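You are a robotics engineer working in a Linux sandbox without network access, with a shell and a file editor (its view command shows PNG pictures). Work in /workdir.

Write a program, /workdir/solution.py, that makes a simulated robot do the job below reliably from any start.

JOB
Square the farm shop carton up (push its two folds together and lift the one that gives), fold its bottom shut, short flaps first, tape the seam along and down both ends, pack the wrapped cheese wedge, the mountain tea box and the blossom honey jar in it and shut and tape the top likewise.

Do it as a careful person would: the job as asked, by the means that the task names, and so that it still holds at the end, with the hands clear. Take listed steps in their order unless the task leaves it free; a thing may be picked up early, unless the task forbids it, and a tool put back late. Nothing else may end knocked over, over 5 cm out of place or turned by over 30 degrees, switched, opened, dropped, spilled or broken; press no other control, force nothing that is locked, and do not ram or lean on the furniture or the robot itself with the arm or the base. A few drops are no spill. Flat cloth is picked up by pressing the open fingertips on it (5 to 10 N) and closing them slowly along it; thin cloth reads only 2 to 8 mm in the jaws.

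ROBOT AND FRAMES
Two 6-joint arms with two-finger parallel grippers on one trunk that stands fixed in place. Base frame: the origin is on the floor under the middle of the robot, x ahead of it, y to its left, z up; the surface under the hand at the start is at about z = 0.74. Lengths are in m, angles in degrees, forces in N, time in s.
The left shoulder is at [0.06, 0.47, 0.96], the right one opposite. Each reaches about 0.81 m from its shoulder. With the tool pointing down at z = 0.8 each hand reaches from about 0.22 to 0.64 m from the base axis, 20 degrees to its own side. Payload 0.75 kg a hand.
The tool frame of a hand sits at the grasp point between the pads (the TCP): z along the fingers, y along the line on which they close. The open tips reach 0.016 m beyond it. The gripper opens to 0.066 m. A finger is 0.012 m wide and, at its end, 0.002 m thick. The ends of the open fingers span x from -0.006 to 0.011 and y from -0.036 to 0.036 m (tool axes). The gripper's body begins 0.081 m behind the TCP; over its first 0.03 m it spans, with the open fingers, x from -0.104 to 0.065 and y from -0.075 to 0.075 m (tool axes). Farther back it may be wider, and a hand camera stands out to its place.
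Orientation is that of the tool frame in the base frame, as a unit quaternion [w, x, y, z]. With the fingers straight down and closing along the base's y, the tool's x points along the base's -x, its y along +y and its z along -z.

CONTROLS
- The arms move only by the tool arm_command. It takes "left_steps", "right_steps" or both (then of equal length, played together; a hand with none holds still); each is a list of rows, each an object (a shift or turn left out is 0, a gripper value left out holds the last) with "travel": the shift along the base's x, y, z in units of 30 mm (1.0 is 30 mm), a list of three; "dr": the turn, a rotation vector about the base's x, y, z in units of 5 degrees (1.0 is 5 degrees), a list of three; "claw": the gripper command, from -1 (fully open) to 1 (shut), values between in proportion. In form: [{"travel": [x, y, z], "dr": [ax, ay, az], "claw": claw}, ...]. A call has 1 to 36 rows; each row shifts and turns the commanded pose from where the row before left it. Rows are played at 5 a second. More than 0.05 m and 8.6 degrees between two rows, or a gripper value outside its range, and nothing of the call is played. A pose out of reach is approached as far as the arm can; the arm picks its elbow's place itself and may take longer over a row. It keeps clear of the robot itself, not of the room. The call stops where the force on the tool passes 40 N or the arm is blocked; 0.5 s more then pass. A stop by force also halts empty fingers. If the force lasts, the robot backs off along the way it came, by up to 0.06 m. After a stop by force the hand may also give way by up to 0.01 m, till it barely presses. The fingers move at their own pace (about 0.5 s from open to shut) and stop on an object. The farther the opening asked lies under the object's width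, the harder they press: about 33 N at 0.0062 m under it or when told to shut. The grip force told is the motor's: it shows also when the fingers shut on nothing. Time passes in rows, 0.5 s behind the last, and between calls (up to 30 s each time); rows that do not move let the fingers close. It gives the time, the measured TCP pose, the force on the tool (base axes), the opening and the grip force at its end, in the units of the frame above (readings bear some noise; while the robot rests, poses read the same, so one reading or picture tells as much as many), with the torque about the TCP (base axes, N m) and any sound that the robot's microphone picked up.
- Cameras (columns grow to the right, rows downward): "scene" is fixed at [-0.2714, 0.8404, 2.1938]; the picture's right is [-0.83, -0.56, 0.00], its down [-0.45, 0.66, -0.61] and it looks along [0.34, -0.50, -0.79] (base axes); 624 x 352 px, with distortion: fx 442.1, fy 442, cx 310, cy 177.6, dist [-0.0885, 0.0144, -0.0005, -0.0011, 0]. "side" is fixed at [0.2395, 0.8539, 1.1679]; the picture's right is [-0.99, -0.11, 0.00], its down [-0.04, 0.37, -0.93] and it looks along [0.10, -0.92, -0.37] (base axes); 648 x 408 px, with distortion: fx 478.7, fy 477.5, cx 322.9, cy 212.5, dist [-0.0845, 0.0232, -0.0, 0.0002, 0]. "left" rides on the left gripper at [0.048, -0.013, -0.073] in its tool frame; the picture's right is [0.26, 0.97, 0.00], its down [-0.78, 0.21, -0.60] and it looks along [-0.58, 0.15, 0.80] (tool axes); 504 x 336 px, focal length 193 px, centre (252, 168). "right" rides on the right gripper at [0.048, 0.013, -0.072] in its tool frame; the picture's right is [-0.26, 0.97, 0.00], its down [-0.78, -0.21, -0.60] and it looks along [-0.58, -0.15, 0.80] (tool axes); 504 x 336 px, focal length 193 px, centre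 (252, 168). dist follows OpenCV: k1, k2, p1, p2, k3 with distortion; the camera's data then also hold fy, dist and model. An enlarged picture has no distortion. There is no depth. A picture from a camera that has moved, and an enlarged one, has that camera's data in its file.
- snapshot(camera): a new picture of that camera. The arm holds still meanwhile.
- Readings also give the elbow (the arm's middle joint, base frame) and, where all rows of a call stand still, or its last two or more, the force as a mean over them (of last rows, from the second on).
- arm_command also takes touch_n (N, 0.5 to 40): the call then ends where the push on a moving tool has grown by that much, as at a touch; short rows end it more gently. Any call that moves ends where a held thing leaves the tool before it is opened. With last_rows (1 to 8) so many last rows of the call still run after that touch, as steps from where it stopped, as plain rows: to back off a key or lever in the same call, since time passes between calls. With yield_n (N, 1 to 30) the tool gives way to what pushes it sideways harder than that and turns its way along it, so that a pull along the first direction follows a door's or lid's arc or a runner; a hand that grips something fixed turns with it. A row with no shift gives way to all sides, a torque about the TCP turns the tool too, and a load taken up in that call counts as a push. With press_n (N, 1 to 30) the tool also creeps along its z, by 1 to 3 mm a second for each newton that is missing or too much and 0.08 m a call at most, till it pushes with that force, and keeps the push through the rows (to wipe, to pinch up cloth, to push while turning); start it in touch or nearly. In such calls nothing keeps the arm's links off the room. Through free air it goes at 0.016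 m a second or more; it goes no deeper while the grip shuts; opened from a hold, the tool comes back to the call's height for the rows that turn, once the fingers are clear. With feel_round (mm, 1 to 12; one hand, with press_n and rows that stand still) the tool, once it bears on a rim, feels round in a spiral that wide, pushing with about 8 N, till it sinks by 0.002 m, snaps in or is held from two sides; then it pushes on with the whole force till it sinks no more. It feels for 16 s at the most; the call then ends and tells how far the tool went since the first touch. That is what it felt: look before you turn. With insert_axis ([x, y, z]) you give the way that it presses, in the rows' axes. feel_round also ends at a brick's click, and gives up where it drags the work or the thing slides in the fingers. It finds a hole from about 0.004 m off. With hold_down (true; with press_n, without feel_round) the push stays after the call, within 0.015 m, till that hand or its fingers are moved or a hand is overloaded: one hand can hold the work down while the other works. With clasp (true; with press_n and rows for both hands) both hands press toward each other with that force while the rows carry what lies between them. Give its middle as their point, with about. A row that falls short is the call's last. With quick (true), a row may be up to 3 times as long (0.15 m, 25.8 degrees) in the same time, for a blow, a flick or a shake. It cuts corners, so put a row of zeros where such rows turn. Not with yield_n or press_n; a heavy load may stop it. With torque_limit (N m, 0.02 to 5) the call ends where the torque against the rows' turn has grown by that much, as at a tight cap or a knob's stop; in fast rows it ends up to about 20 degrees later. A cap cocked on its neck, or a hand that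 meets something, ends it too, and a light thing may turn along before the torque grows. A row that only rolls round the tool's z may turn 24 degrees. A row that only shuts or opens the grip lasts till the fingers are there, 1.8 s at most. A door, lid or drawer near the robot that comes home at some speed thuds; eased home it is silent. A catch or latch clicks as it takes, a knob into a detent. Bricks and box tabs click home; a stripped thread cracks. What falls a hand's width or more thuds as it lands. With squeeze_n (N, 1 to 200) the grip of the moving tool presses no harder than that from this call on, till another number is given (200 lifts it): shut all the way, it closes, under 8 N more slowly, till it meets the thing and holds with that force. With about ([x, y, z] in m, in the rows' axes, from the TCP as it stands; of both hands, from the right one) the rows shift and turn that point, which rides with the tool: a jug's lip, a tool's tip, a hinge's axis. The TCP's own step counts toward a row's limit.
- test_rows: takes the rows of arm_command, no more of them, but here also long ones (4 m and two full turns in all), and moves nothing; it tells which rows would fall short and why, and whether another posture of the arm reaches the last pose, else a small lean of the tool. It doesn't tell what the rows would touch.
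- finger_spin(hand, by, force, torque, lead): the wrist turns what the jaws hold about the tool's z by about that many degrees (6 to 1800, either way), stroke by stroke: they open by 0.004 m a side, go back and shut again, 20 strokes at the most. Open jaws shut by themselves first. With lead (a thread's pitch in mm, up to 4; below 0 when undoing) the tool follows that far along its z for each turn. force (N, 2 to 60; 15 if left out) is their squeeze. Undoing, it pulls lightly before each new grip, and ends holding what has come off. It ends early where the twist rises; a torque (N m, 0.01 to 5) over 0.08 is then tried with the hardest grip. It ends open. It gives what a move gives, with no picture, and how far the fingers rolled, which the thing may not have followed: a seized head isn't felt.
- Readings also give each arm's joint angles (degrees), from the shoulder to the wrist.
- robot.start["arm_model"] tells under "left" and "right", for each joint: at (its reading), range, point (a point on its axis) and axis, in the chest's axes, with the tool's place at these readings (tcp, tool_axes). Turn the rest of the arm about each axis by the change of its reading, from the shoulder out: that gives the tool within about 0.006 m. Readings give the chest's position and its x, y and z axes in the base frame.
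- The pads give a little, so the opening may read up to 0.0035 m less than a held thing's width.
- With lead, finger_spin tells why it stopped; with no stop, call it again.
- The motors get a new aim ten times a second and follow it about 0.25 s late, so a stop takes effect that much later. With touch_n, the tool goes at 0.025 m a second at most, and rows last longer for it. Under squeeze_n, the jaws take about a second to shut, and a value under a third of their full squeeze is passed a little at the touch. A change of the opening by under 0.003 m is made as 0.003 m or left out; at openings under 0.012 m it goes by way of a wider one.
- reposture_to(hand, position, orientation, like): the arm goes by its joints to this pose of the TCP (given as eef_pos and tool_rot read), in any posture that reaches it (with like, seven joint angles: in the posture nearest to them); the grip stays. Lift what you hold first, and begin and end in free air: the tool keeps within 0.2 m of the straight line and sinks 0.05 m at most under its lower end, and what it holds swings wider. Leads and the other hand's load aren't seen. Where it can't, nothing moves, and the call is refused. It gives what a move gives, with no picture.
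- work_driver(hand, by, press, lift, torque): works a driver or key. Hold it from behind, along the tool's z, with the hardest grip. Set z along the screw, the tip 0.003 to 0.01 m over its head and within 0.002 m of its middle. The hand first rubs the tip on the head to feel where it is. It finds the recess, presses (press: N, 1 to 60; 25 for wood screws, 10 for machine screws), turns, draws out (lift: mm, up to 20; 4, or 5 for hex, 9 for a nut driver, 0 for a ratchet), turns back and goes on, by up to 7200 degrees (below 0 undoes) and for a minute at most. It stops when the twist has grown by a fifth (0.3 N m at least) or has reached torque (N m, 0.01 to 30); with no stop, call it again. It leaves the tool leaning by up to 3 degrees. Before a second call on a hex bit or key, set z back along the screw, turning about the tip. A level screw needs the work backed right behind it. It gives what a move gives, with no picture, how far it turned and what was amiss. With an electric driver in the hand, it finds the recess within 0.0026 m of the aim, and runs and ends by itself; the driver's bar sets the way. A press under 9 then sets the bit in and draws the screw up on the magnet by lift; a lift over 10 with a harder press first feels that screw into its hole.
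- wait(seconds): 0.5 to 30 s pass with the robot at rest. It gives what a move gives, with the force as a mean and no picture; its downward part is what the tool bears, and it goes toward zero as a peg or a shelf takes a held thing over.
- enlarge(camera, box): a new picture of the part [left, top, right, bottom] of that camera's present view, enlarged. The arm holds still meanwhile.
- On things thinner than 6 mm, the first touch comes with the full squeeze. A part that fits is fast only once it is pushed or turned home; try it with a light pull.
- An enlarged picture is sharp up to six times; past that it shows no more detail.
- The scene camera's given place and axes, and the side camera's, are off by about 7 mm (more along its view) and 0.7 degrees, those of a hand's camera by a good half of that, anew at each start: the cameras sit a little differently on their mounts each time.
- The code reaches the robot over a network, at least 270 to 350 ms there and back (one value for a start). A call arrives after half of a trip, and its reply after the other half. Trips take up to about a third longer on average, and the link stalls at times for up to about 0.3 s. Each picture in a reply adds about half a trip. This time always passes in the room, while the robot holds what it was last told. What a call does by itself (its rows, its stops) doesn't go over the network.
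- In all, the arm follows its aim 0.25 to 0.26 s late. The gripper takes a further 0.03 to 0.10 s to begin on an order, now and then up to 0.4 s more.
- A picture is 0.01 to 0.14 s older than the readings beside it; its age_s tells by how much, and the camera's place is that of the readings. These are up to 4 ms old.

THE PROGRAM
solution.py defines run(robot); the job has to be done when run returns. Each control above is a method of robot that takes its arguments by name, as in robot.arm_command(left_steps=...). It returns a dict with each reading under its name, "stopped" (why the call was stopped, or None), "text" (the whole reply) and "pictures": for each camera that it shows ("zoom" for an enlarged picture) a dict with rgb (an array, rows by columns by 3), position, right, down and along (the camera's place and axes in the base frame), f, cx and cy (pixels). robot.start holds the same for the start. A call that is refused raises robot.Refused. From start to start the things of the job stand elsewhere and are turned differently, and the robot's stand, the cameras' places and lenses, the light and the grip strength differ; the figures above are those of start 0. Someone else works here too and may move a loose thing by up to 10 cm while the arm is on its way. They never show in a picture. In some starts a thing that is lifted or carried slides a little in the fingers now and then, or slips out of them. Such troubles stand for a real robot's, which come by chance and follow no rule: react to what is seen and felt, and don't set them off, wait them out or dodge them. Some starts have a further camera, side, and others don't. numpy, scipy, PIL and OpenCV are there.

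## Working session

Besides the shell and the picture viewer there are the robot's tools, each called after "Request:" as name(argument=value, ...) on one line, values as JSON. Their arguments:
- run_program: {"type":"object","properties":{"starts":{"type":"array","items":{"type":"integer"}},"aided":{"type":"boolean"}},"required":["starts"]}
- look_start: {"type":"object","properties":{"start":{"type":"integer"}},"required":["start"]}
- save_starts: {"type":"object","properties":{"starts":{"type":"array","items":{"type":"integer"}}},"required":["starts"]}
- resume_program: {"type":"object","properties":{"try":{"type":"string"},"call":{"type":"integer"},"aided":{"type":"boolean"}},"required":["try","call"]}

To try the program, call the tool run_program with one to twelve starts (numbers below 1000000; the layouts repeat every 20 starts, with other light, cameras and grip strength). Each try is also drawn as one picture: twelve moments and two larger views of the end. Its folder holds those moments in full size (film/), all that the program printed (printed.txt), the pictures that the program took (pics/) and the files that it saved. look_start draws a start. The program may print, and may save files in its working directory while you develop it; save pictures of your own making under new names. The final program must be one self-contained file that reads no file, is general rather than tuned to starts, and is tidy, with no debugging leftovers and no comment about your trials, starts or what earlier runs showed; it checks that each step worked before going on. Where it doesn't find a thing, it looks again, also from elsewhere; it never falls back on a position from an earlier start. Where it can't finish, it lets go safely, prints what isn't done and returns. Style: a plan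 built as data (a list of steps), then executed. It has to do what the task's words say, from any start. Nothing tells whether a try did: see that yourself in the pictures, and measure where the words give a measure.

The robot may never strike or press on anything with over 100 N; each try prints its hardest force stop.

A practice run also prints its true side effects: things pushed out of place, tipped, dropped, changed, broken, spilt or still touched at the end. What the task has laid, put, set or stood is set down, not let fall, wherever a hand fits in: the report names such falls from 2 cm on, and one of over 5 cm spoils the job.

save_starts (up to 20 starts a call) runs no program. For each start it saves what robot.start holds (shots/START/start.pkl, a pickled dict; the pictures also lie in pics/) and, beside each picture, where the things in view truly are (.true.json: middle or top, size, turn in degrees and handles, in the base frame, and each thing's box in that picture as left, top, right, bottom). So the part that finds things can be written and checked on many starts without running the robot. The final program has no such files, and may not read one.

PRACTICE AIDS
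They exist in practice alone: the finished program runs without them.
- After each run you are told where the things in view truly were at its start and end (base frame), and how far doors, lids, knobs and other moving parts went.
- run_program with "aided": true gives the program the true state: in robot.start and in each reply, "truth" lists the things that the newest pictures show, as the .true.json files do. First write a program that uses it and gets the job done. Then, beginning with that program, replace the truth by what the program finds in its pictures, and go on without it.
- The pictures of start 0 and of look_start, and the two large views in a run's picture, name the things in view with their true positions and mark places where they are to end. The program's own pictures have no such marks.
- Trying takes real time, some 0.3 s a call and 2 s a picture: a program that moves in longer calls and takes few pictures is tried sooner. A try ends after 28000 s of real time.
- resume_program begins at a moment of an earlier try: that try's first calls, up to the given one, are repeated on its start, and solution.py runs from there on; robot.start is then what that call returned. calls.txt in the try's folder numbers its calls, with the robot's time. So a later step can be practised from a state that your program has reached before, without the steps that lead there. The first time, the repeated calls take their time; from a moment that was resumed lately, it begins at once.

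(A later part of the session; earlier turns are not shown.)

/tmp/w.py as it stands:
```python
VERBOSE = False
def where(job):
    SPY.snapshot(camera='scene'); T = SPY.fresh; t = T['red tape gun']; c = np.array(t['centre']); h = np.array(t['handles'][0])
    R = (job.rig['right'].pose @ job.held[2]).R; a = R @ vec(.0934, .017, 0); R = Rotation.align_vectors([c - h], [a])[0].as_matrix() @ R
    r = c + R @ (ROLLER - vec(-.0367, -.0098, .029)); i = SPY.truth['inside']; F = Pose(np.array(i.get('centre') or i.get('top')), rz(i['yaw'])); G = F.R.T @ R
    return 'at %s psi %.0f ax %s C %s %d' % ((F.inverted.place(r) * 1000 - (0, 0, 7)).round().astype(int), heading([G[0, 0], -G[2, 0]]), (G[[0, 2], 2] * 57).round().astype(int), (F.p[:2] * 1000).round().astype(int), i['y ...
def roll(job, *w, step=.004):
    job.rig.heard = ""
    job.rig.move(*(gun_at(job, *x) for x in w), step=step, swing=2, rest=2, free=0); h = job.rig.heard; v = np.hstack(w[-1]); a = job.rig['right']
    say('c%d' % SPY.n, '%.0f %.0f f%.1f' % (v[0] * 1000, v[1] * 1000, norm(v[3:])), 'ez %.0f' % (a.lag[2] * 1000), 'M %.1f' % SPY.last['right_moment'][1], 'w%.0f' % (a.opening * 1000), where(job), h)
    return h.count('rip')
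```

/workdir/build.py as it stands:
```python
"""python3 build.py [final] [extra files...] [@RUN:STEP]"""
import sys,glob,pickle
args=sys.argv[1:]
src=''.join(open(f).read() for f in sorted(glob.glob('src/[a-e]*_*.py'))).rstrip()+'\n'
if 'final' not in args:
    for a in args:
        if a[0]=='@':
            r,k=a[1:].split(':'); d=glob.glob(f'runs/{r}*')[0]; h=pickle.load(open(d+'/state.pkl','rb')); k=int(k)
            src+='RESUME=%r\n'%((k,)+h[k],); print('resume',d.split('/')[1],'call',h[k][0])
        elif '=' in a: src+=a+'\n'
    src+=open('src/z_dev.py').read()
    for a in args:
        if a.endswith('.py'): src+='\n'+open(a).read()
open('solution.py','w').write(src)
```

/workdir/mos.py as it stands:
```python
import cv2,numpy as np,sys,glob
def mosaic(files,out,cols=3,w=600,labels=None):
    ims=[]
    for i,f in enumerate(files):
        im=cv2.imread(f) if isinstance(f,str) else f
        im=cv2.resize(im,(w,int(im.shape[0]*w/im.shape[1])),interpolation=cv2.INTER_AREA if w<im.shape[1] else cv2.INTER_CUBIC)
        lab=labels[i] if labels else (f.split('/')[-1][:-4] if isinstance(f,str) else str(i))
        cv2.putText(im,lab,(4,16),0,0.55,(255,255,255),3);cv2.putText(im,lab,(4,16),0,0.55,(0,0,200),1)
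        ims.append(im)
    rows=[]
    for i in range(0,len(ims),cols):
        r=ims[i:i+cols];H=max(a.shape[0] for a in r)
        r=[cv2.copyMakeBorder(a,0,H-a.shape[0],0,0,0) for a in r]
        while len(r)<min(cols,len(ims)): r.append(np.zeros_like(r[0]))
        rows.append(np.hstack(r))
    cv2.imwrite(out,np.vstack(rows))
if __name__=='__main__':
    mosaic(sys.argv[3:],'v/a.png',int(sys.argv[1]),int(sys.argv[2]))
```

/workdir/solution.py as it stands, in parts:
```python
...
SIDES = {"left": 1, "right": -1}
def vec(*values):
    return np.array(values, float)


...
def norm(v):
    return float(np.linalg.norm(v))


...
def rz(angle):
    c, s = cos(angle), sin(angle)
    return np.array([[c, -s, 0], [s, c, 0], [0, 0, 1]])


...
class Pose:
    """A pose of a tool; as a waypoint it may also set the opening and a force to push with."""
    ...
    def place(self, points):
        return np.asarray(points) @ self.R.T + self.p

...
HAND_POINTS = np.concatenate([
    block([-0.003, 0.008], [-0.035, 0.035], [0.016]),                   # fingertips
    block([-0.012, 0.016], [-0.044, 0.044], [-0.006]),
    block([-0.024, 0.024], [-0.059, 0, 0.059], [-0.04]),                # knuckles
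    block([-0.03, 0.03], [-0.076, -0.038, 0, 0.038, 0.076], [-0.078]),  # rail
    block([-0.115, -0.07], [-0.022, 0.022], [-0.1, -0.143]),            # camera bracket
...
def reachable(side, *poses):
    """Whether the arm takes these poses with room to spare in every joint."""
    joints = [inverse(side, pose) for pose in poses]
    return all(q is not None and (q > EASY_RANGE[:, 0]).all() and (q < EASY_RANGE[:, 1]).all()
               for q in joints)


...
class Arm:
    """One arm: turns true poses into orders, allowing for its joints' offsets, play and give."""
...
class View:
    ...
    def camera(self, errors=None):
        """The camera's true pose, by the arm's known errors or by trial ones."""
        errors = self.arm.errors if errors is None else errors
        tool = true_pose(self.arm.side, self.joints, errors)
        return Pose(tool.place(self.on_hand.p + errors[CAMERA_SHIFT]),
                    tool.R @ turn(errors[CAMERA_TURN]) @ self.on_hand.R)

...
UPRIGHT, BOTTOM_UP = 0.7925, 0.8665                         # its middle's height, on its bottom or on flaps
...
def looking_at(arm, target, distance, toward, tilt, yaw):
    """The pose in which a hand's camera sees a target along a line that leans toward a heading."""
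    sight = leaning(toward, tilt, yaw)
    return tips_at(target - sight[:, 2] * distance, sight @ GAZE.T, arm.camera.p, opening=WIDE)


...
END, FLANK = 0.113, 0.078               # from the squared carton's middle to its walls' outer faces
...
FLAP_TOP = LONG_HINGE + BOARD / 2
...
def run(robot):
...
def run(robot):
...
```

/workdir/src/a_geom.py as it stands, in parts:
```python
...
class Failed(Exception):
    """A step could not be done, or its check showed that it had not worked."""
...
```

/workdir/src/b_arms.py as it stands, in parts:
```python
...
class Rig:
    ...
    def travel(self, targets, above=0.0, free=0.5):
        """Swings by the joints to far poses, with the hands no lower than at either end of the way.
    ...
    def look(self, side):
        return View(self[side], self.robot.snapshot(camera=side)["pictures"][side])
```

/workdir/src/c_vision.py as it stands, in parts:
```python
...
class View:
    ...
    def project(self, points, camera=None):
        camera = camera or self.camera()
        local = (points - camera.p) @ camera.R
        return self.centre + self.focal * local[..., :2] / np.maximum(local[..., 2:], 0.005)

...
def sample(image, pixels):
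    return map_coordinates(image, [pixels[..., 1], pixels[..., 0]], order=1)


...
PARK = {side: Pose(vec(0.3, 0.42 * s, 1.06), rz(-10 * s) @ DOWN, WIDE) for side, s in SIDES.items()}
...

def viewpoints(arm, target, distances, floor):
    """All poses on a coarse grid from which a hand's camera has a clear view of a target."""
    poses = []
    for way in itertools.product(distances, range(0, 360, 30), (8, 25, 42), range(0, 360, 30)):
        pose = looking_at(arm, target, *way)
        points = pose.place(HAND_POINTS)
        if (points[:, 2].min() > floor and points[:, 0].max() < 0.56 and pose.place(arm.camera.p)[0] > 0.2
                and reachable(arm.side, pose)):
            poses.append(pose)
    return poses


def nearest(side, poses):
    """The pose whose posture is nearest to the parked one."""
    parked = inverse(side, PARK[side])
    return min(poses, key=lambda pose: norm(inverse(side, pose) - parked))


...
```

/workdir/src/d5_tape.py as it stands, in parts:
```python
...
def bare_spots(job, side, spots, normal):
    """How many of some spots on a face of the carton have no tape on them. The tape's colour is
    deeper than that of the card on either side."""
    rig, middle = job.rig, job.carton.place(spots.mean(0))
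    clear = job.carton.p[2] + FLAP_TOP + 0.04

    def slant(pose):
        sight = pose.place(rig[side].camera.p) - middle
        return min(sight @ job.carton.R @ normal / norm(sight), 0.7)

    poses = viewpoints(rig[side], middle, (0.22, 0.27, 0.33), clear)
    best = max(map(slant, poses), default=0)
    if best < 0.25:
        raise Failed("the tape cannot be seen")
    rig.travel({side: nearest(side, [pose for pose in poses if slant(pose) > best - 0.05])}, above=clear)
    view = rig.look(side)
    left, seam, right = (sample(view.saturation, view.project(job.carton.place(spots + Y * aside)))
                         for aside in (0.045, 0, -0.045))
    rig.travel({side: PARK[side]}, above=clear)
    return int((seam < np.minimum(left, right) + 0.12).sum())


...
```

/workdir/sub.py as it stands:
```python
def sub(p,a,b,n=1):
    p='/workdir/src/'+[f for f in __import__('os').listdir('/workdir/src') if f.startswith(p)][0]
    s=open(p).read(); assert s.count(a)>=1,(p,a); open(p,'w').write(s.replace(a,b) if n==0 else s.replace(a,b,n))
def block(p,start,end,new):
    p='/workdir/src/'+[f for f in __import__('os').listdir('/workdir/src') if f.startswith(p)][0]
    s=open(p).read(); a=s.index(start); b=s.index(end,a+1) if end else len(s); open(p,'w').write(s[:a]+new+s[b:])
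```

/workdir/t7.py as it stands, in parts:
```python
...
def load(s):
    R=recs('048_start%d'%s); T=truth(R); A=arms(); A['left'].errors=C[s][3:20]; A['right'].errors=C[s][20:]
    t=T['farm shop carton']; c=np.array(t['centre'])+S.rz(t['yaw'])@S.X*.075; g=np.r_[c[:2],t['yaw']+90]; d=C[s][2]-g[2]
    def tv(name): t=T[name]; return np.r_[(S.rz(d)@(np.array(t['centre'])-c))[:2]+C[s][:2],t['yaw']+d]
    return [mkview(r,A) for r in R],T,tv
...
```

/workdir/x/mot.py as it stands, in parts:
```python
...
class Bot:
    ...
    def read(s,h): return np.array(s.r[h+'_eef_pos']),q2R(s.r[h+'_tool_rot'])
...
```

```bash
cd /workdir; cat dry2.py; cat lg.sh tp.sh sub.py
```

```text
"""kinematic dry run of solution.py with vision replaced by nominal values: python3 dry2.py [starts]"""
import sys,os,pickle,types,numpy as np,time,glob,json
from scipy.spatial.transform import Rotation as Ro
def things(s):
    T={}
    for k in glob.glob(f'/workdir/shots/{s}/**/*.true.json',recursive=True):
        d=json.load(open(k)); d=d if isinstance(d,list) else d.get('things',d)
        for t in d: T[t['name']]=t
    T.setdefault('red tape gun',{'centre':[0.394,-0.536,0.769],'yaw':10.0}); T.setdefault('farm shop carton',{'centre':[.386,-.197,.74],'yaw':-102.6})
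    return T
def dry(st):
    d=pickle.load(open(f'/workdir/shots/{st}/start.pkl','rb')); T=things(st); os.makedirs('/tmp/dry',exist_ok=True); os.chdir('/tmp/dry')
    S=types.ModuleType('S'); sys.modules['S']=S; exec(compile(open('/workdir/solution.py').read(),'solution.py','exec'),S.__dict__)
    W={th:np.r_[T[n]['centre'][:2],T[n]['yaw']] for n,th in(('wrapped cheese wedge',S.CHEESE),('mountain tea box',S.TEA),('blossom honey jar',S.JAR),('red tape gun',S.GUN),('farm shop carton',S.FLAT_CARTON))}
    W[S.GUN][:2]+=(S.rz(W[S.GUN][2])@[.0367,.0098,0])[:2]; c=W[S.FLAT_CARTON]; c[:2]+=(S.rz(c[2])@[.075,0,0])[:2]; c[2]+=90
    S.Rig.look=lambda self,side:types.SimpleNamespace(truth={},tool=self[side].pose,saturation=0,project=lambda p:p)
    def search(views,th,known=None):
        if known is not None: W[th]=np.array(known,float)
        return W[th].copy()
    S.search=search; S.likely_places=lambda v,th:[W[th]]; S.covered=lambda *a:np.zeros(1)
    S.calibrate=lambda rig,v,g:types.SimpleNamespace(values=g,support=1); S.fit_carton=lambda v,sh,g,sp:g[-1]
    sb=S.slide_box
    def slide(job,th):
        r=sb(job,th)
        return r
    mv=S.Rig.move
    S.measure_held=lambda job:None; S.overlap=lambda *a:1; S.sample=lambda im,p:np.full(len(p),next(cnt)%3==1,float); cnt=__import__('itertools').count()
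    def near(job): job.nudge[0]=-.009; S.roll(job,S.on_seam(-.125,9))
    S.feel_for_near_edge=near
    pu=S.pick_up; width=[0.003]
    def pick(job,side,th,*a): width[0]=th.grip_width; S.say('   pick',side,th.name,job.places[th]); r=pu(job,side,th,*a); width[0]=0.003; return r
    S.pick_up=pick
    fd=S.find
    def find(job,*th):
        f=sys._getframe(1)
        if f.f_code.co_name=='slide_box': W[th[0]]=W[th[0]]+f.f_locals['shift']; S.say('   slid',th[0].name,f.f_locals['side'],f.f_locals['tilt'],f.f_locals['shift'])
        return fd(job,*th)
    S.find=find
    lim=np.array([(-170,170),(-100,68),(20,170),(-170,170),(8,122),(-172,172)])
    class Rb:
        Refused=ValueError
        def __init__(s):
            s.r=dict(d,stopped=None,text='chest axes ]] heard: rip snap',clock=0); s.start=dict(s.r); s.bad={}
            s.P={h:S.Pose(np.array(d[h+'_eef_pos']),Ro.from_quat(np.roll(d[h+'_tool_rot'],-1)).as_matrix()) for h in('left','right')}
        def arm_command(s,**k):
            n=max(len(k.get(h+'_steps',[])) for h in('left','right')); bad=set(); gap=1
            for i in range(n):
              for h in('left','right'):
                if h+'_steps' not in k: continue
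                row=k[h+'_steps'][i]; q0=S.inverse(h,s.P[h])
                P=S.Pose(s.P[h].p+0.03*np.array(row.get('travel',[0,0,0])),S.turn(5*np.array(row.get('dr',[0,0,0])))@s.P[h].R); q=S.inverse(h,P)
                if q is None: bad.add(h+' reach'); P=S.raised(h,P,0); q=S.inverse(h,P)
                s.P[h]=P
                for j in np.where((q<lim[:,0])|(q>lim[:,1]))[0]: bad.add('%s q%d=%d'%(h,j+1,round(q[j]/5)*5))
                if np.abs(q-q0).max()>25: bad.add(h+' jump')
                s.r[h+'_eef_pos']=P.p; s.r[h+'_tool_rot']=np.roll(Ro.from_matrix(P.R).as_quat(),1); s.r[h+'_joint angles']=np.insert(q*S.JOINT_SIGN[h],2,0)
                if 'claw' in row: s.r[h+'_grip_width']=max((1-row['claw'])*0.033,width[0])
              gap=min(gap,np.linalg.norm(s.P['left'].place(H)[:,None]-s.P['right'].place(H),axis=2).min())
            if gap<.03: bad.add('gap %.3f'%gap)
            if bad: S.say('   !!! c%d'%(S.SPY.n+1),sorted(bad))
            s.r['clock']+=0.2*n+1
            return dict(s.r,text='chest axes ]]'+(' heard: rip snap' if sys._getframe(5).f_code.co_name=='roll' or sys._getframe(6).f_code.co_name=='roll' else ''))
        def wait(s,**k): return dict(s.r,text='')
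    H=np.r_[S.HAND_POINTS[16:],S.block([-.092,-.05],[-.022,.022],[-.1,-.143])]
    S.JOINT_PLAY*=0; S.JOINT_SAG*=0; S.JOINT_GIVE*=0
    t=time.time(); rb=Rb(); S.run(rb); print(st,'cpu %.0f'%(time.time()-t),'clock %.0f'%rb.r['clock'])
    for l in open('log.txt'):
        if l.startswith('=='): cur=l.strip()
        if '!!!' in l or 'FAILED' in l or 'Error' in l or 'slid ' in l or ('pick' in l and '-v' in sys.argv): print('  ',cur[:22],l.strip())
for a in sys.argv[1:]:
    if a.isdigit(): dry(int(a))
#!/bin/bash
# lg.sh RUN_start STEP_FROM [STEP_TO] [grep -v pattern]
f=$(ls -d runs/$1)/log.txt; awk -v a=$2 -v b=${3:-$2} '/^== /{k=$2} k>=a&&k<=b' $f | grep -v "${4:-^zzzz}" | grep -v '^  File\|^    [a-z]\|^Trace\|^ *[~^]' | sed 's/  */ /g; s/\[ /[/g; s/ \]/]/g; s/\b0\././g' | cut -c1-${W:-200}
#!/bin/bash
# tp.sh RUN_start : taping lines
W=${W:-130} ./lg.sh $1 ${2:-7} ${3:-30} "TEXT None\|search" 
def sub(p,a,b,n=1):
    p='/workdir/src/'+[f for f in __import__('os').listdir('/workdir/src') if f.startswith(p)][0]
    s=open(p).read(); assert s.count(a)>=1,(p,a); open(p,'w').write(s.replace(a,b) if n==0 else s.replace(a,b,n))
def block(p,start,end,new):
    p='/workdir/src/'+[f for f in __import__('os').listdir('/workdir/src') if f.startswith(p)][0]
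    s=open(p).read(); a=s.index(start); b=s.index(end,a+1) if end else len(s); open(p,'w').write(s[:a]+new+s[b:])
```

```bash
cd /workdir; cat > /tmp/vp.py <<'E'
import sys,types,pickle,itertools,numpy as np
sys.path.insert(0,'/workdir')
S=types.ModuleType('S'); sys.modules['S']=S
import subprocess; subprocess.run('python3 build.py final',shell=True)
exec(open('/workdir/solution.py').read(),S.__dict__)
from S import *
d=pickle.load(open('/workdir/shots/8/start.pkl','rb'))
arms={s:Arm(s,d) for s in SIDES}
for z in (BOTTOM_UP,UPRIGHT):
  for dx in(-.02,0,.03):
    C=Pose(vec(.36+dx,-.015,z),rz(-18))
    for name,n in (('near',-X),('far',X)):
      for side in SIDES:
        mid=C.place(n*END+Z*(FLAP_TOP-.027)); out=[]
        for way in itertools.product((.2,.25,.3),range(0,360,15),(25,35,45,55),range(0,360,30)):
            p=looking_at(arms[side],mid,*way); pts=p.place(HAND_POINTS)
            if pts[:,2].min()>z+FLAP_TOP+.04 and pts[:,0].max()<.6 and reachable(side,p):
                s=p.place(arms[side].camera.p)-mid; out.append((round(s@C.R@n/norm(s),2),way,round(pts[:,0].min(),2),round(pts[:,0].max(),2)))
        out.sort(reverse=True); print(z,dx,name,side,len([o for o in out if o[0]>.3]),out[:1])
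E
python3 /tmp/vp.py
```

```text
0.8665 -0.02 near left 595 [(np.float64(0.82), (0.3, 345, 55, 330), np.float64(-0.09), np.float64(0.1))]
0.8665 -0.02 near right 314 [(np.float64(0.82), (0.3, 345, 55, 330), np.float64(-0.1), np.float64(0.09))]
0.8665 -0.02 far left 0 [(np.float64(0.17), (0.3, 240, 55, 180), np.float64(0.41), np.float64(0.58))]
0.8665 -0.02 far right 84 [(np.float64(0.63), (0.2, 135, 45, 180), np.float64(0.4), np.float64(0.57))]
0.8665 0 near left 600 [(np.float64(0.82), (0.3, 345, 55, 330), np.float64(-0.07), np.float64(0.12))]
0.8665 0 near right 313 [(np.float64(0.82), (0.3, 345, 55, 330), np.float64(-0.08), np.float64(0.11))]
0.8665 0 far left 0 [(np.float64(0.17), (0.25, 240, 55, 180), np.float64(0.41), np.float64(0.58))]
0.8665 0 far right 60 [(np.float64(0.63), (0.2, 135, 45, 180), np.float64(0.42), np.float64(0.59))]
0.8665 0.03 near left 607 [(np.float64(0.82), (0.3, 345, 55, 330), np.float64(-0.04), np.float64(0.15))]
0.8665 0.03 near right 312 [(np.float64(0.82), (0.3, 345, 55, 330), np.float64(-0.05), np.float64(0.14))]
0.8665 0.03 far left 0 [(np.float64(-0.02), (0.3, 255, 25, 120), np.float64(0.41), np.float64(0.57))]
0.8665 0.03 far right 27 [(np.float64(0.53), (0.25, 120, 45, 180), np.float64(0.43), np.float64(0.59))]
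0.7925 -0.02 near left 619 [(np.float64(0.82), (0.3, 345, 55, 330), np.float64(-0.09), np.float64(0.1))]
0.7925 -0.02 near right 375 [(np.float64(0.82), (0.3, 345, 55, 330), np.float64(-0.1), np.float64(0.09))]
0.7925 -0.02 far left 0 [(np.float64(0.26), (0.25, 225, 35, 120), np.float64(0.43), np.float64(0.59))]
0.7925 -0.02 far right 102 [(np.float64(0.63), (0.25, 135, 45, 180), np.float64(0.42), np.float64(0.6))]
0.7925 0 near left 624 [(np.float64(0.82), (0.3, 345, 55, 330), np.float64(-0.07), np.float64(0.12))]
0.7925 0 near right 375 [(np.float64(0.82), (0.3, 345, 55, 330), np.float64(-0.08), np.float64(0.11))]
0.7925 0 far left 0 [(np.float64(0.19), (0.2, 225, 25, 120), np.float64(0.41), np.float64(0.57))]
0.7925 0 far right 73 [(np.float64(0.63), (0.2, 135, 45, 180), np.float64(0.42), np.float64(0.59))]
0.7925 0.03 near left 629 [(np.float64(0.82), (0.3, 345, 55, 330), np.float64(-0.04), np.float64(0.15))]
0.7925 0.03 near right 372 [(np.float64(0.82), (0.3, 345, 55, 330), np.float64(-0.05), np.float64(0.14))]
0.7925 0.03 far left 0 [(np.float64(0.15), (0.25, 240, 45, 180), np.float64(0.43), np.float64(0.59))]
0.7925 0.03 far right 37 [(np.float64(0.53), (0.25, 120, 45, 210), np.float64(0.42), np.float64(0.59))]
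```

```bash
cd /workdir
python3 - <<'E'
from sub import *
block('c_v','def viewpoints','def nearest','''def viewpoints(arm, target, distances, floor, tilts=(8, 25, 42), near=0.2, far=0.56):
    """All poses on a coarse grid from which a hand's camera has a clear view of a target."""
    poses = []
    for way in itertools.product(distances, range(0, 360, 30), tilts, range(0, 360, 30)):
        pose = looking_at(arm, target, *way)
        points = pose.place(HAND_POINTS)
        if (points[:, 2].min() > floor and points[:, 0].max() < far and pose.place(arm.camera.p)[0] > near
                and reachable(arm.side, pose)):
            poses.append(pose)
    return poses


''')
sub('d5','''/ norm(sight), 0.7)''','''/ norm(sight), 0.65)''')
sub('d5','''    poses = viewpoints(rig[side], middle, (0.22, 0.27, 0.33), clear)
    best = max(map(slant, poses), default=0)
    if best < 0.25:
        raise Failed("the tape cannot be seen")
''','''    poses = viewpoints(rig[side], middle, (0.2, 0.26), clear, (25, 35, 45), 0.08, 0.61)
    best = max(map(slant, poses), default=0)
    if best < 0.2:
        return 0
''')
E
python3 build.py; python3 dry2.py 8 3; python3 build.py x/w.py HALT=1 @072_start8:13
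```

```text
The carton is packed and taped.
calls 319
8 cpu 6 clock 1210
   == 5 fold the bottom's !!! c92 ['gap 0.027']
The carton is packed and taped.
calls 335
3 cpu 6 clock 1280
   == 1 set the goods asi slid tea box left 35 [-0.069 -0.04   0.   ]
   == 5 fold the bottom's !!! c108 ['gap 0.027']
resume 072_start8 call 275
```

Request:
resume_program(try="072_start8", call=275, aided=true)

```text
start 8: the program ran to its end; ended at 776 s after 7 calls; force stops 0; side effects: none; picture: runs/073_start8/film.png
truly, at the start (base frame, m): farm shop carton middle [0.356, -0.258, 0.742], turned -128.0 degrees; wrapped cheese wedge middle [0.397, 0.005, 0.76], turned 82.0 degrees; farm shop carton inside top [0.321, -0.231, 0.818], turned -128.0 degrees; mountain tea box middle [0.523, 0.071, 0.76], turned -74.0 degrees; blossom honey jar middle [0.296, -0.066, 0.771], turned 18.0 degrees; farm shop carton back wall middle [0.264, -0.376, 0.751], turned to 178.0 degrees (shut 90.0, open 0.0); farm shop carton back top flap middle [0.334, -0.431, 0.751], turned to 0.0 degrees (shut 90.0, open 0.0); farm shop carton back bottom flap middle [0.194, -0.322, 0.751], turned to 0.0 degrees (shut 90.0, open 0.0); farm shop carton left bottom flap middle [0.311, -0.178, 0.748], turned to 0.0 degrees (shut 90.0, open 0.0); farm shop carton left wall middle [0.378, -0.23, 0.748], turned to 2.0 degrees (shut 90.0, open 0.0); farm shop carton front top flap middle [0.426, -0.313, 0.742], turned to 0.0 degrees (shut 90.0, open 0.0); farm shop carton front bottom flap middle [0.286, -0.203, 0.742], turned to 0.0 degrees (shut 90.0, open 0.0); farm shop carton left top flap middle [0.445, -0.282, 0.748], turned to 0.0 degrees (shut 90.0, open 0.0); leaflet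 middle [0.647, -0.309, 0.873], turned -101.0 degrees
truly, at the end (base frame, m): farm shop carton middle [0.324, -0.092, 0.866], turned -18.0 degrees; wrapped cheese wedge middle [0.569, 0.254, 0.76], turned 59.0 degrees; farm shop carton inside top [0.348, -0.019, 0.911], turned -18.0 degrees; mountain tea box middle [0.25, 0.208, 0.76], turned 91.0 degrees; blossom honey jar middle [0.566, 0.089, 0.771], turned -52.0 degrees; farm shop carton front bottom flap middle [0.336, -0.056, 0.917], turned to 90.3 degrees (shut 90.0, open 0.0); farm shop carton back wall middle [0.366, 0.055, 0.866], turned to 87.7 degrees (shut 90.0, open 0.0); red tape gun middle [0.469, -0.659, 0.769], turned -5.0 degrees; farm shop carton back bottom flap middle [0.354, 0.019, 0.917], turned to 90.5 degrees (shut 90.0, open 0.0); farm shop carton front top flap middle [0.324, -0.092, 0.778], turned to 0.6 degrees (shut 90.0, open 0.0); leaflet middle [0.647, -0.309, 0.873], turned -101.0 degrees; farm shop carton left bottom flap middle [0.275, 0.006, 0.91], turned to 95.4 degrees (shut 90.0, open 0.0)
truly, parts that move: farm shop carton back wall turns from 90 (shut) to 0 (open) degrees: 178 at the start, 87.6 to 178 on the way, 87.7 at the end; farm shop carton back top flap turns from 90 (shut) to 0 (open) degrees: 0 at the start, -2.9 to 1.2 on the way, 1.2 at the end; farm shop carton back bottom flap turns from 90 (shut) to 0 (open) degrees: 0 at the start, 0 to 90.5 on the way, 90.5 at the end; farm shop carton left bottom flap turns from 90 (shut) to 0 (open) degrees: 0 at the start, 0 to 95.4 on the way, 95.4 at the end; farm shop carton left wall turns from 90 (shut) to 0 (open) degrees: 2 at the start, 2 to 92.4 on the way, 92.3 at the end; farm shop carton front top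 flap turns from 90 (shut) to 0 (open) degrees: 0 at the start, 0 to 0.6 on the way, 0.6 at the end; farm shop carton front bottom flap turns from 90 (shut) to 0 (open) degrees: 0 at the start, 0 to 90.4 on the way, 90.3 at the end; farm shop carton left top flap turns from 90 (shut) to 0 (open) degrees: 0 at the start, 0 to 0 on the way, -0 at the end
calls 282
```

```bash
cd /workdir; ./tp.sh 073_start8 13; ls runs/073_start8/pics | tail -5
```

```text
== 13 check the bottom's tape (call 275)
 TRUE c278 [.345 -.018 .866] hd -18.3 Zz -1.00 th 92 bbf=90 fbf=90 lbf=95 rbf=91
 carton [.35 -.019 -17.821 88.527 82.985 84.333 84.103 81.4] support [.8]
 bare [. . 1.] 1
 FAILED c282 the tape has a gap at the seam ['check_tape:1672']
328_left.png
329_right.json
329_right.png
333_left.json
333_left.png
```

```bash
cd /workdir; cat t15.py; cat vd.py | head -60; python3 t15.py 073_start8 "range(0,3)"
```

```text
from vd import *
V=[mkview(r,arms(),True) for r in recs(sys.argv[1]) if r['n'] in eval(sys.argv[2])]
mosaic([show(v) for v in V],'v/a.png',2,504); print([(v.rec['n'],v.rec['side']) for v in V])
import pickle,cv2,numpy as np,glob,types,time,sys
from mos import mosaic
np.set_printoptions(precision=3,suppress=True,linewidth=200)
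S=types.ModuleType('S'); sys.modules['S']=S; exec(''.join(open(f).read() for f in sorted(glob.glob('/workdir/src/[a-e]*_*.py'))),S.__dict__)
def recs(run):
    out=[]
    with open(glob.glob(f'runs/{run}')[0]+'/views.pkl','rb') as f:
        while True:
            try: r=pickle.load(f)
            except EOFError: break
            r['pic']['rgb']=cv2.imdecode(np.frombuffer(r['png'],np.uint8),1); out.append(r)
    return out
def arms(): return {s:types.SimpleNamespace(side=s,errors=np.zeros(17)) for s in S.SIDES}
def mkview(r,A,own=False):
    a=A[r['side']]; p=r['pic']; a.opening=r['opening']
    if own: a.errors=r['errors']
    if 'joints' in r: a.joints=r['joints']
    else:
        R=np.array([p['right'],p['down'],p['along']]).T@r['camera'][1].T; a.joints=S.inverse(a.side,S.Pose(np.array(p['position'])-R@r['camera'][0],R))
    a.pose=S.true_pose(a.side,a.joints,a.errors); v=S.View(a,p); v.rec=r; return v
def show(v,parts=None,colour=None,sc=1,reach=3):
    im=v.rec['pic']['rgb'][:,:,::-1].copy()
    if colour:
        e=v.evidence(colour); im[e==0]=im[e==0]//2+(60,0,0); im[e>0]=im[e>0]//2+(0,110,0)
    im=cv2.resize(im,None,fx=sc,fy=sc,interpolation=cv2.INTER_CUBIC)
    if parts is not None:
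        for p in v.project(S.points_of(S.outline(v,parts,v.camera()),parts)): cv2.circle(im,tuple(np.int32(np.clip((p+.5)*sc-.5,-1e4,1e4)*4)),4,(255,0,255),-1,shift=2)
        for p in S.match_edges(v,parts,v.camera(),reach)[1]: cv2.circle(im,tuple(np.int32(((p+.5)*sc-.5)*4)),3,(0,255,255),-1,shift=2)
    return im
def truth(R):
    T={}
    for r in R: T.update(r['truth'])
    return TTraceback (most recent call last):
  File "/workdir/t15.py", line 3, in <module>
    mosaic([show(v) for v in V],'v/a.png',2,504); print([(v.rec['n'],v.rec['side']) for v in V])
    ~~~~~~^^^^^^^^^^^^^^^^^^^^^^^^^^^^^^^^^^^^^^
  File "/workdir/mos.py", line 16, in mosaic
    cv2.imwrite(out,np.vstack(rows))
                    ~~~~~~~~~^^^^^^
    return _nx.concatenate(arrs, 0, dtype=dtype, casting=casting)
           ~~~~~~~~~~~~~~~^^^^^^^^^^^^^^^^^^^^^^^^^^^^^^^^^^^^^^^
ValueError: need at least one array to concatenate
```

View /workdir/runs/073_start8/pics/333_left.png

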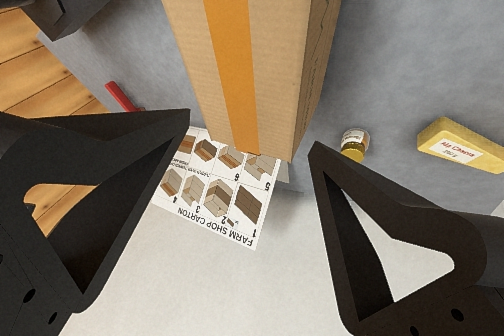

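```bash
cd /workdir; python3 - <<'E'
from sub import *
block('d5','def bare_spots','def check_tape','''def bare_spots(job, side, spots, normal):
    """How many of some spots on a face of the carton are seen to have no tape on them. The tape's
    colour is deeper than that of the card on either side."""
    rig, middle = job.rig, job.carton.place(spots.mean(0))
    clear = job.carton.p[2] + FLAP_TOP + 0.04

    def facing(pose):
        sight = pose.place(rig[side].camera.p) - middle
        return sight @ job.carton.R @ normal / norm(sight)

    poses = viewpoints(rig[side], middle, (0.22, 0.28), clear, (25, 35, 45), 0.1, 0.61)
    best = max(map(facing, poses), default=0)
    if best < 0.2:
        return 0
    rig.travel({side: nearest(side, [pose for pose in poses if facing(pose) > best - 0.08])}, above=clear)
    view = rig.look(side)
    rig.travel({side: PARK[side]}, above=clear)
    pixels = view.project(job.carton.place(spots + vec(0.045, 0, -0.045)[:, None, None] * Y))
    left, seam, right = sample(view.saturation, pixels)
    return int(((seam < np.minimum(left, right) + 0.12) & sample(view.known, pixels).all(0)).sum())


''')
E
python3 -c "
import numpy as np
from scipy.ndimage import map_coordinates
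print(map_coordinates(np.ones((4,4),bool),[[[1.2,5]],[[1.5,1]]],order=1))"
sed -i "s/map_coordinates(image, \[pixels/map_coordinates(image, [pixels/" src/c_vision.py; python3 build.py x/w.py HALT=1 @072_start8:13
```

```text
[[ True False]]
resume 072_start8 call 275
```

```bash
cd /workdir; python3 - <<'E'
from sub import *
sub('d5','''    return int(((seam < np.minimum(left, right) + 0.12) & sample(view.known, pixels).all(0)).sum())''','''    in_sight = sample(view.known.astype(float), pixels).min(0) > 0.9
    return int((in_sight & (seam < np.minimum(left, right) + 0.12)).sum())''')
E
python3 build.py x/w.py HALT=1 @072_start8:13
```

```text
resume 072_start8 call 275
```

Request:
resume_program(try="072_start8", call=275, aided=true)

```text
start 8: the program ran to its end; ended at 957 s after 71 calls; force stops 0; side effects: none; picture: runs/074_start8/film.png
truly, at the start (base frame, m): farm shop carton middle [0.356, -0.258, 0.742], turned -128.0 degrees; wrapped cheese wedge middle [0.397, 0.005, 0.76], turned 82.0 degrees; farm shop carton inside top [0.321, -0.231, 0.818], turned -128.0 degrees; mountain tea box middle [0.523, 0.071, 0.76], turned -74.0 degrees; blossom honey jar middle [0.296, -0.066, 0.771], turned 18.0 degrees; farm shop carton back wall middle [0.264, -0.376, 0.751], turned to 178.0 degrees (shut 90.0, open 0.0); farm shop carton back top flap middle [0.334, -0.431, 0.751], turned to 0.0 degrees (shut 90.0, open 0.0); farm shop carton back bottom flap middle [0.194, -0.322, 0.751], turned to 0.0 degrees (shut 90.0, open 0.0); farm shop carton left bottom flap middle [0.311, -0.178, 0.748], turned to 0.0 degrees (shut 90.0, open 0.0); farm shop carton left wall middle [0.378, -0.23, 0.748], turned to 2.0 degrees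 (shut 90.0, open 0.0); farm shop carton front top flap middle [0.426, -0.313, 0.742], turned to 0.0 degrees (shut 90.0, open 0.0); farm shop carton front bottom flap middle [0.286, -0.203, 0.742], turned to 0.0 degrees (shut 90.0, open 0.0); farm shop carton left top flap middle [0.445, -0.282, 0.748], turned to 0.0 degrees (shut 90.0, open 0.0); leaflet middle [0.647, -0.309, 0.873], turned -101.0 degrees
truly, at the end (base frame, m): farm shop carton middle [0.327, -0.068, 0.792], turned 160.0 degrees; wrapped cheese wedge middle [0.407, -0.022, 0.767], turned -107.0 degrees; farm shop carton inside top [0.353, 0.004, 0.748], turned 160.0 degrees; mountain tea box middle [0.295, 0.023, 0.767], turned 70.0 degrees; blossom honey jar middle [0.566, 0.089, 0.771], turned -52.0 degrees; farm shop carton back top flap middle [0.392, 0.094, 0.875], turned to -33.2 degrees (shut 90.0, open 0.0); farm shop carton right top flap middle [0.251, 0.041, 0.877], turned to 0.0 degrees (shut 90.0, open 0.0); farm shop carton front top flap middle [0.321, -0.086, 0.876], turned to -30.0 degrees (shut 90.0, open 0.0); farm shop carton left top flap middle [0.461, -0.035, 0.877], turned to -0.0 degrees (shut 90.0, open 0.0); farm shop carton back wall middle [0.385, 0.074, 0.792], turned to 87.7 degrees (shut 90.0, open 0.0); farm shop carton right wall middle [0.251, 0.041, 0.792], turned to 92.3 degrees (shut 90.0, open 0.0); farm shop carton left wall middle [0.461, -0.035, 0.792], turned to 92.3 degrees (shut 90.0, open 0.0); farm shop carton right bottom flap middle [0.286, 0.027, 0.746], turned to 90.1 degrees (shut 90.0, open 0.0); farm shop carton back bottom flap middle [0.372, 0.038, 0.742], turned to 90.4 degrees (shut 90.0, open 0.0); farm shop carton front bottom flap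 middle [0.34, -0.032, 0.742], turned to 90.2 degrees (shut 90.0, open 0.0); farm shop carton left bottom flap middle [0.426, -0.02, 0.746], turned to 90.0 degrees (shut 90.0, open 0.0)
truly, parts that move: farm shop carton back wall turns from 90 (shut) to 0 (open) degrees: 178 at the start, 87.7 to 178 on the way, 87.7 at the end; farm shop carton back top flap turns from 90 (shut) to 0 (open) degrees: 0 at the start, -67.1 to 1.2 on the way, -33.2 at the end; farm shop carton back bottom flap turns from 90 (shut) to 0 (open) degrees: 0 at the start, 0 to 90.5 on the way, 90.4 at the end; farm shop carton left bottom flap turns from 90 (shut) to 0 (open) degrees: 0 at the start, 0 to 95.4 on the way, 90 at the end; farm shop carton left wall turns from 90 (shut) to 0 (open) degrees: 2 at the start, 2 to 92.3 on the way, 92.3 at the end; farm shop carton front top flap turns from 90 (shut) to 0 (open) degrees: 0 at the start, -61.7 to 0.6 on the way, -30 at the end; farm shop carton front bottom flap turns from 90 (shut) to 0 (open) degrees: 0 at the start, 0 to 90.3 on the way, 90.2 at the end; farm shop carton left top flap turns from 90 (shut) to 0 (open) degrees: 0 at the start, 0 to 0 on the way, -0 at the end
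calls 346
```

```bash
cd /workdir; W=170 ./lg.sh 074_start8 13 30 "TEXT None"; python3 t15.py 074_start8 "[282,285,286,287,288,289,290,291,292,293,341,342,343,344,345]"
```

```text
== 13 check the bottom's tape (call 275)
 TRUE c278 [.345 -.018 .866] hd -18.3 Zz -1.00 th 92 bbf=90 fbf=90 lbf=95 rbf=91
 carton [.35 -.019 -17.853 88.492 82.361 84.24 84.001 81.306] support [.79]
 bare [. . 1.] 0
 bare [-1. -. -.] 0
 bare [1. . .] 0
== 14 turn the carton upright (call 288)
 TRUE c299 [.361 -.013 .792] hd -17.6 Zz 1.00 th 92 bbf=90 fbf=90 rbf=91
 carton [.365 -.014 -16.931 92.861 .115 .141 3.401 -.114] support [.94]
== 15 spread the top's long flaps (call 299)
 TRUE c308 [.354 -.014 .792] hd -17.2 Zz 1.00 th 92 bbf=90 btf=-33 fbf=90 ftf=-30 rbf=91
 carton [.359 -.014 -16.878 92.043 -31.063 -.415 -34.106 .37] support [.93]
== 16 pack the cheese wedge (call 308)
 search c310 cheese wedge [.575 .254 59.808] true ([.569, .254, .76], 59.0, 0)
 search c312 cheese wedge [.574 .254 59.762] true ([.569, .254, .76], 59.0, 0)
 HELD c319 cheese wedge [. -2. -. 1.] sup .72 err mm [6. -3. -2.]
 TRUE c327 [.356 .003 .792] hd -19.9 Zz 1.00 th 92 bbf=90 btf=-33 fbf=90 ftf=-30 rbf=91
 carton [.36 .003 -19.437 92.137 -30.492 -.37 -33.778 .394] support [.93]
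 overlap .15
== 17 pack the tea box (call 327)
 search c329 tea box [.255 .207 91.337] true ([.25, .208, .76], 91.0, 0)
 search c331 tea box [.256 .207 91.394] true ([.25, .208, .76], 91.0, 0)
 HELD c338 tea box [-. 5. 5. 11.] sup .77 err mm [3. -1. -10.]
 TRUE c346 [.356 .003 .792] hd -19.9 Zz 1.00 th 92 bbf=90 btf=-33 fbf=90 ftf=-30 lbf=90 rbf=90
 carton [.36 .003 -19.487 92.157 -30.608 -.273 -33.566 .401] support [.93]
 overlap -.40
 FAILED c346 the tea box is not in the carton ['pack:1429']
[(287, 'right'), (343, 'left'), (345, 'left')]
```

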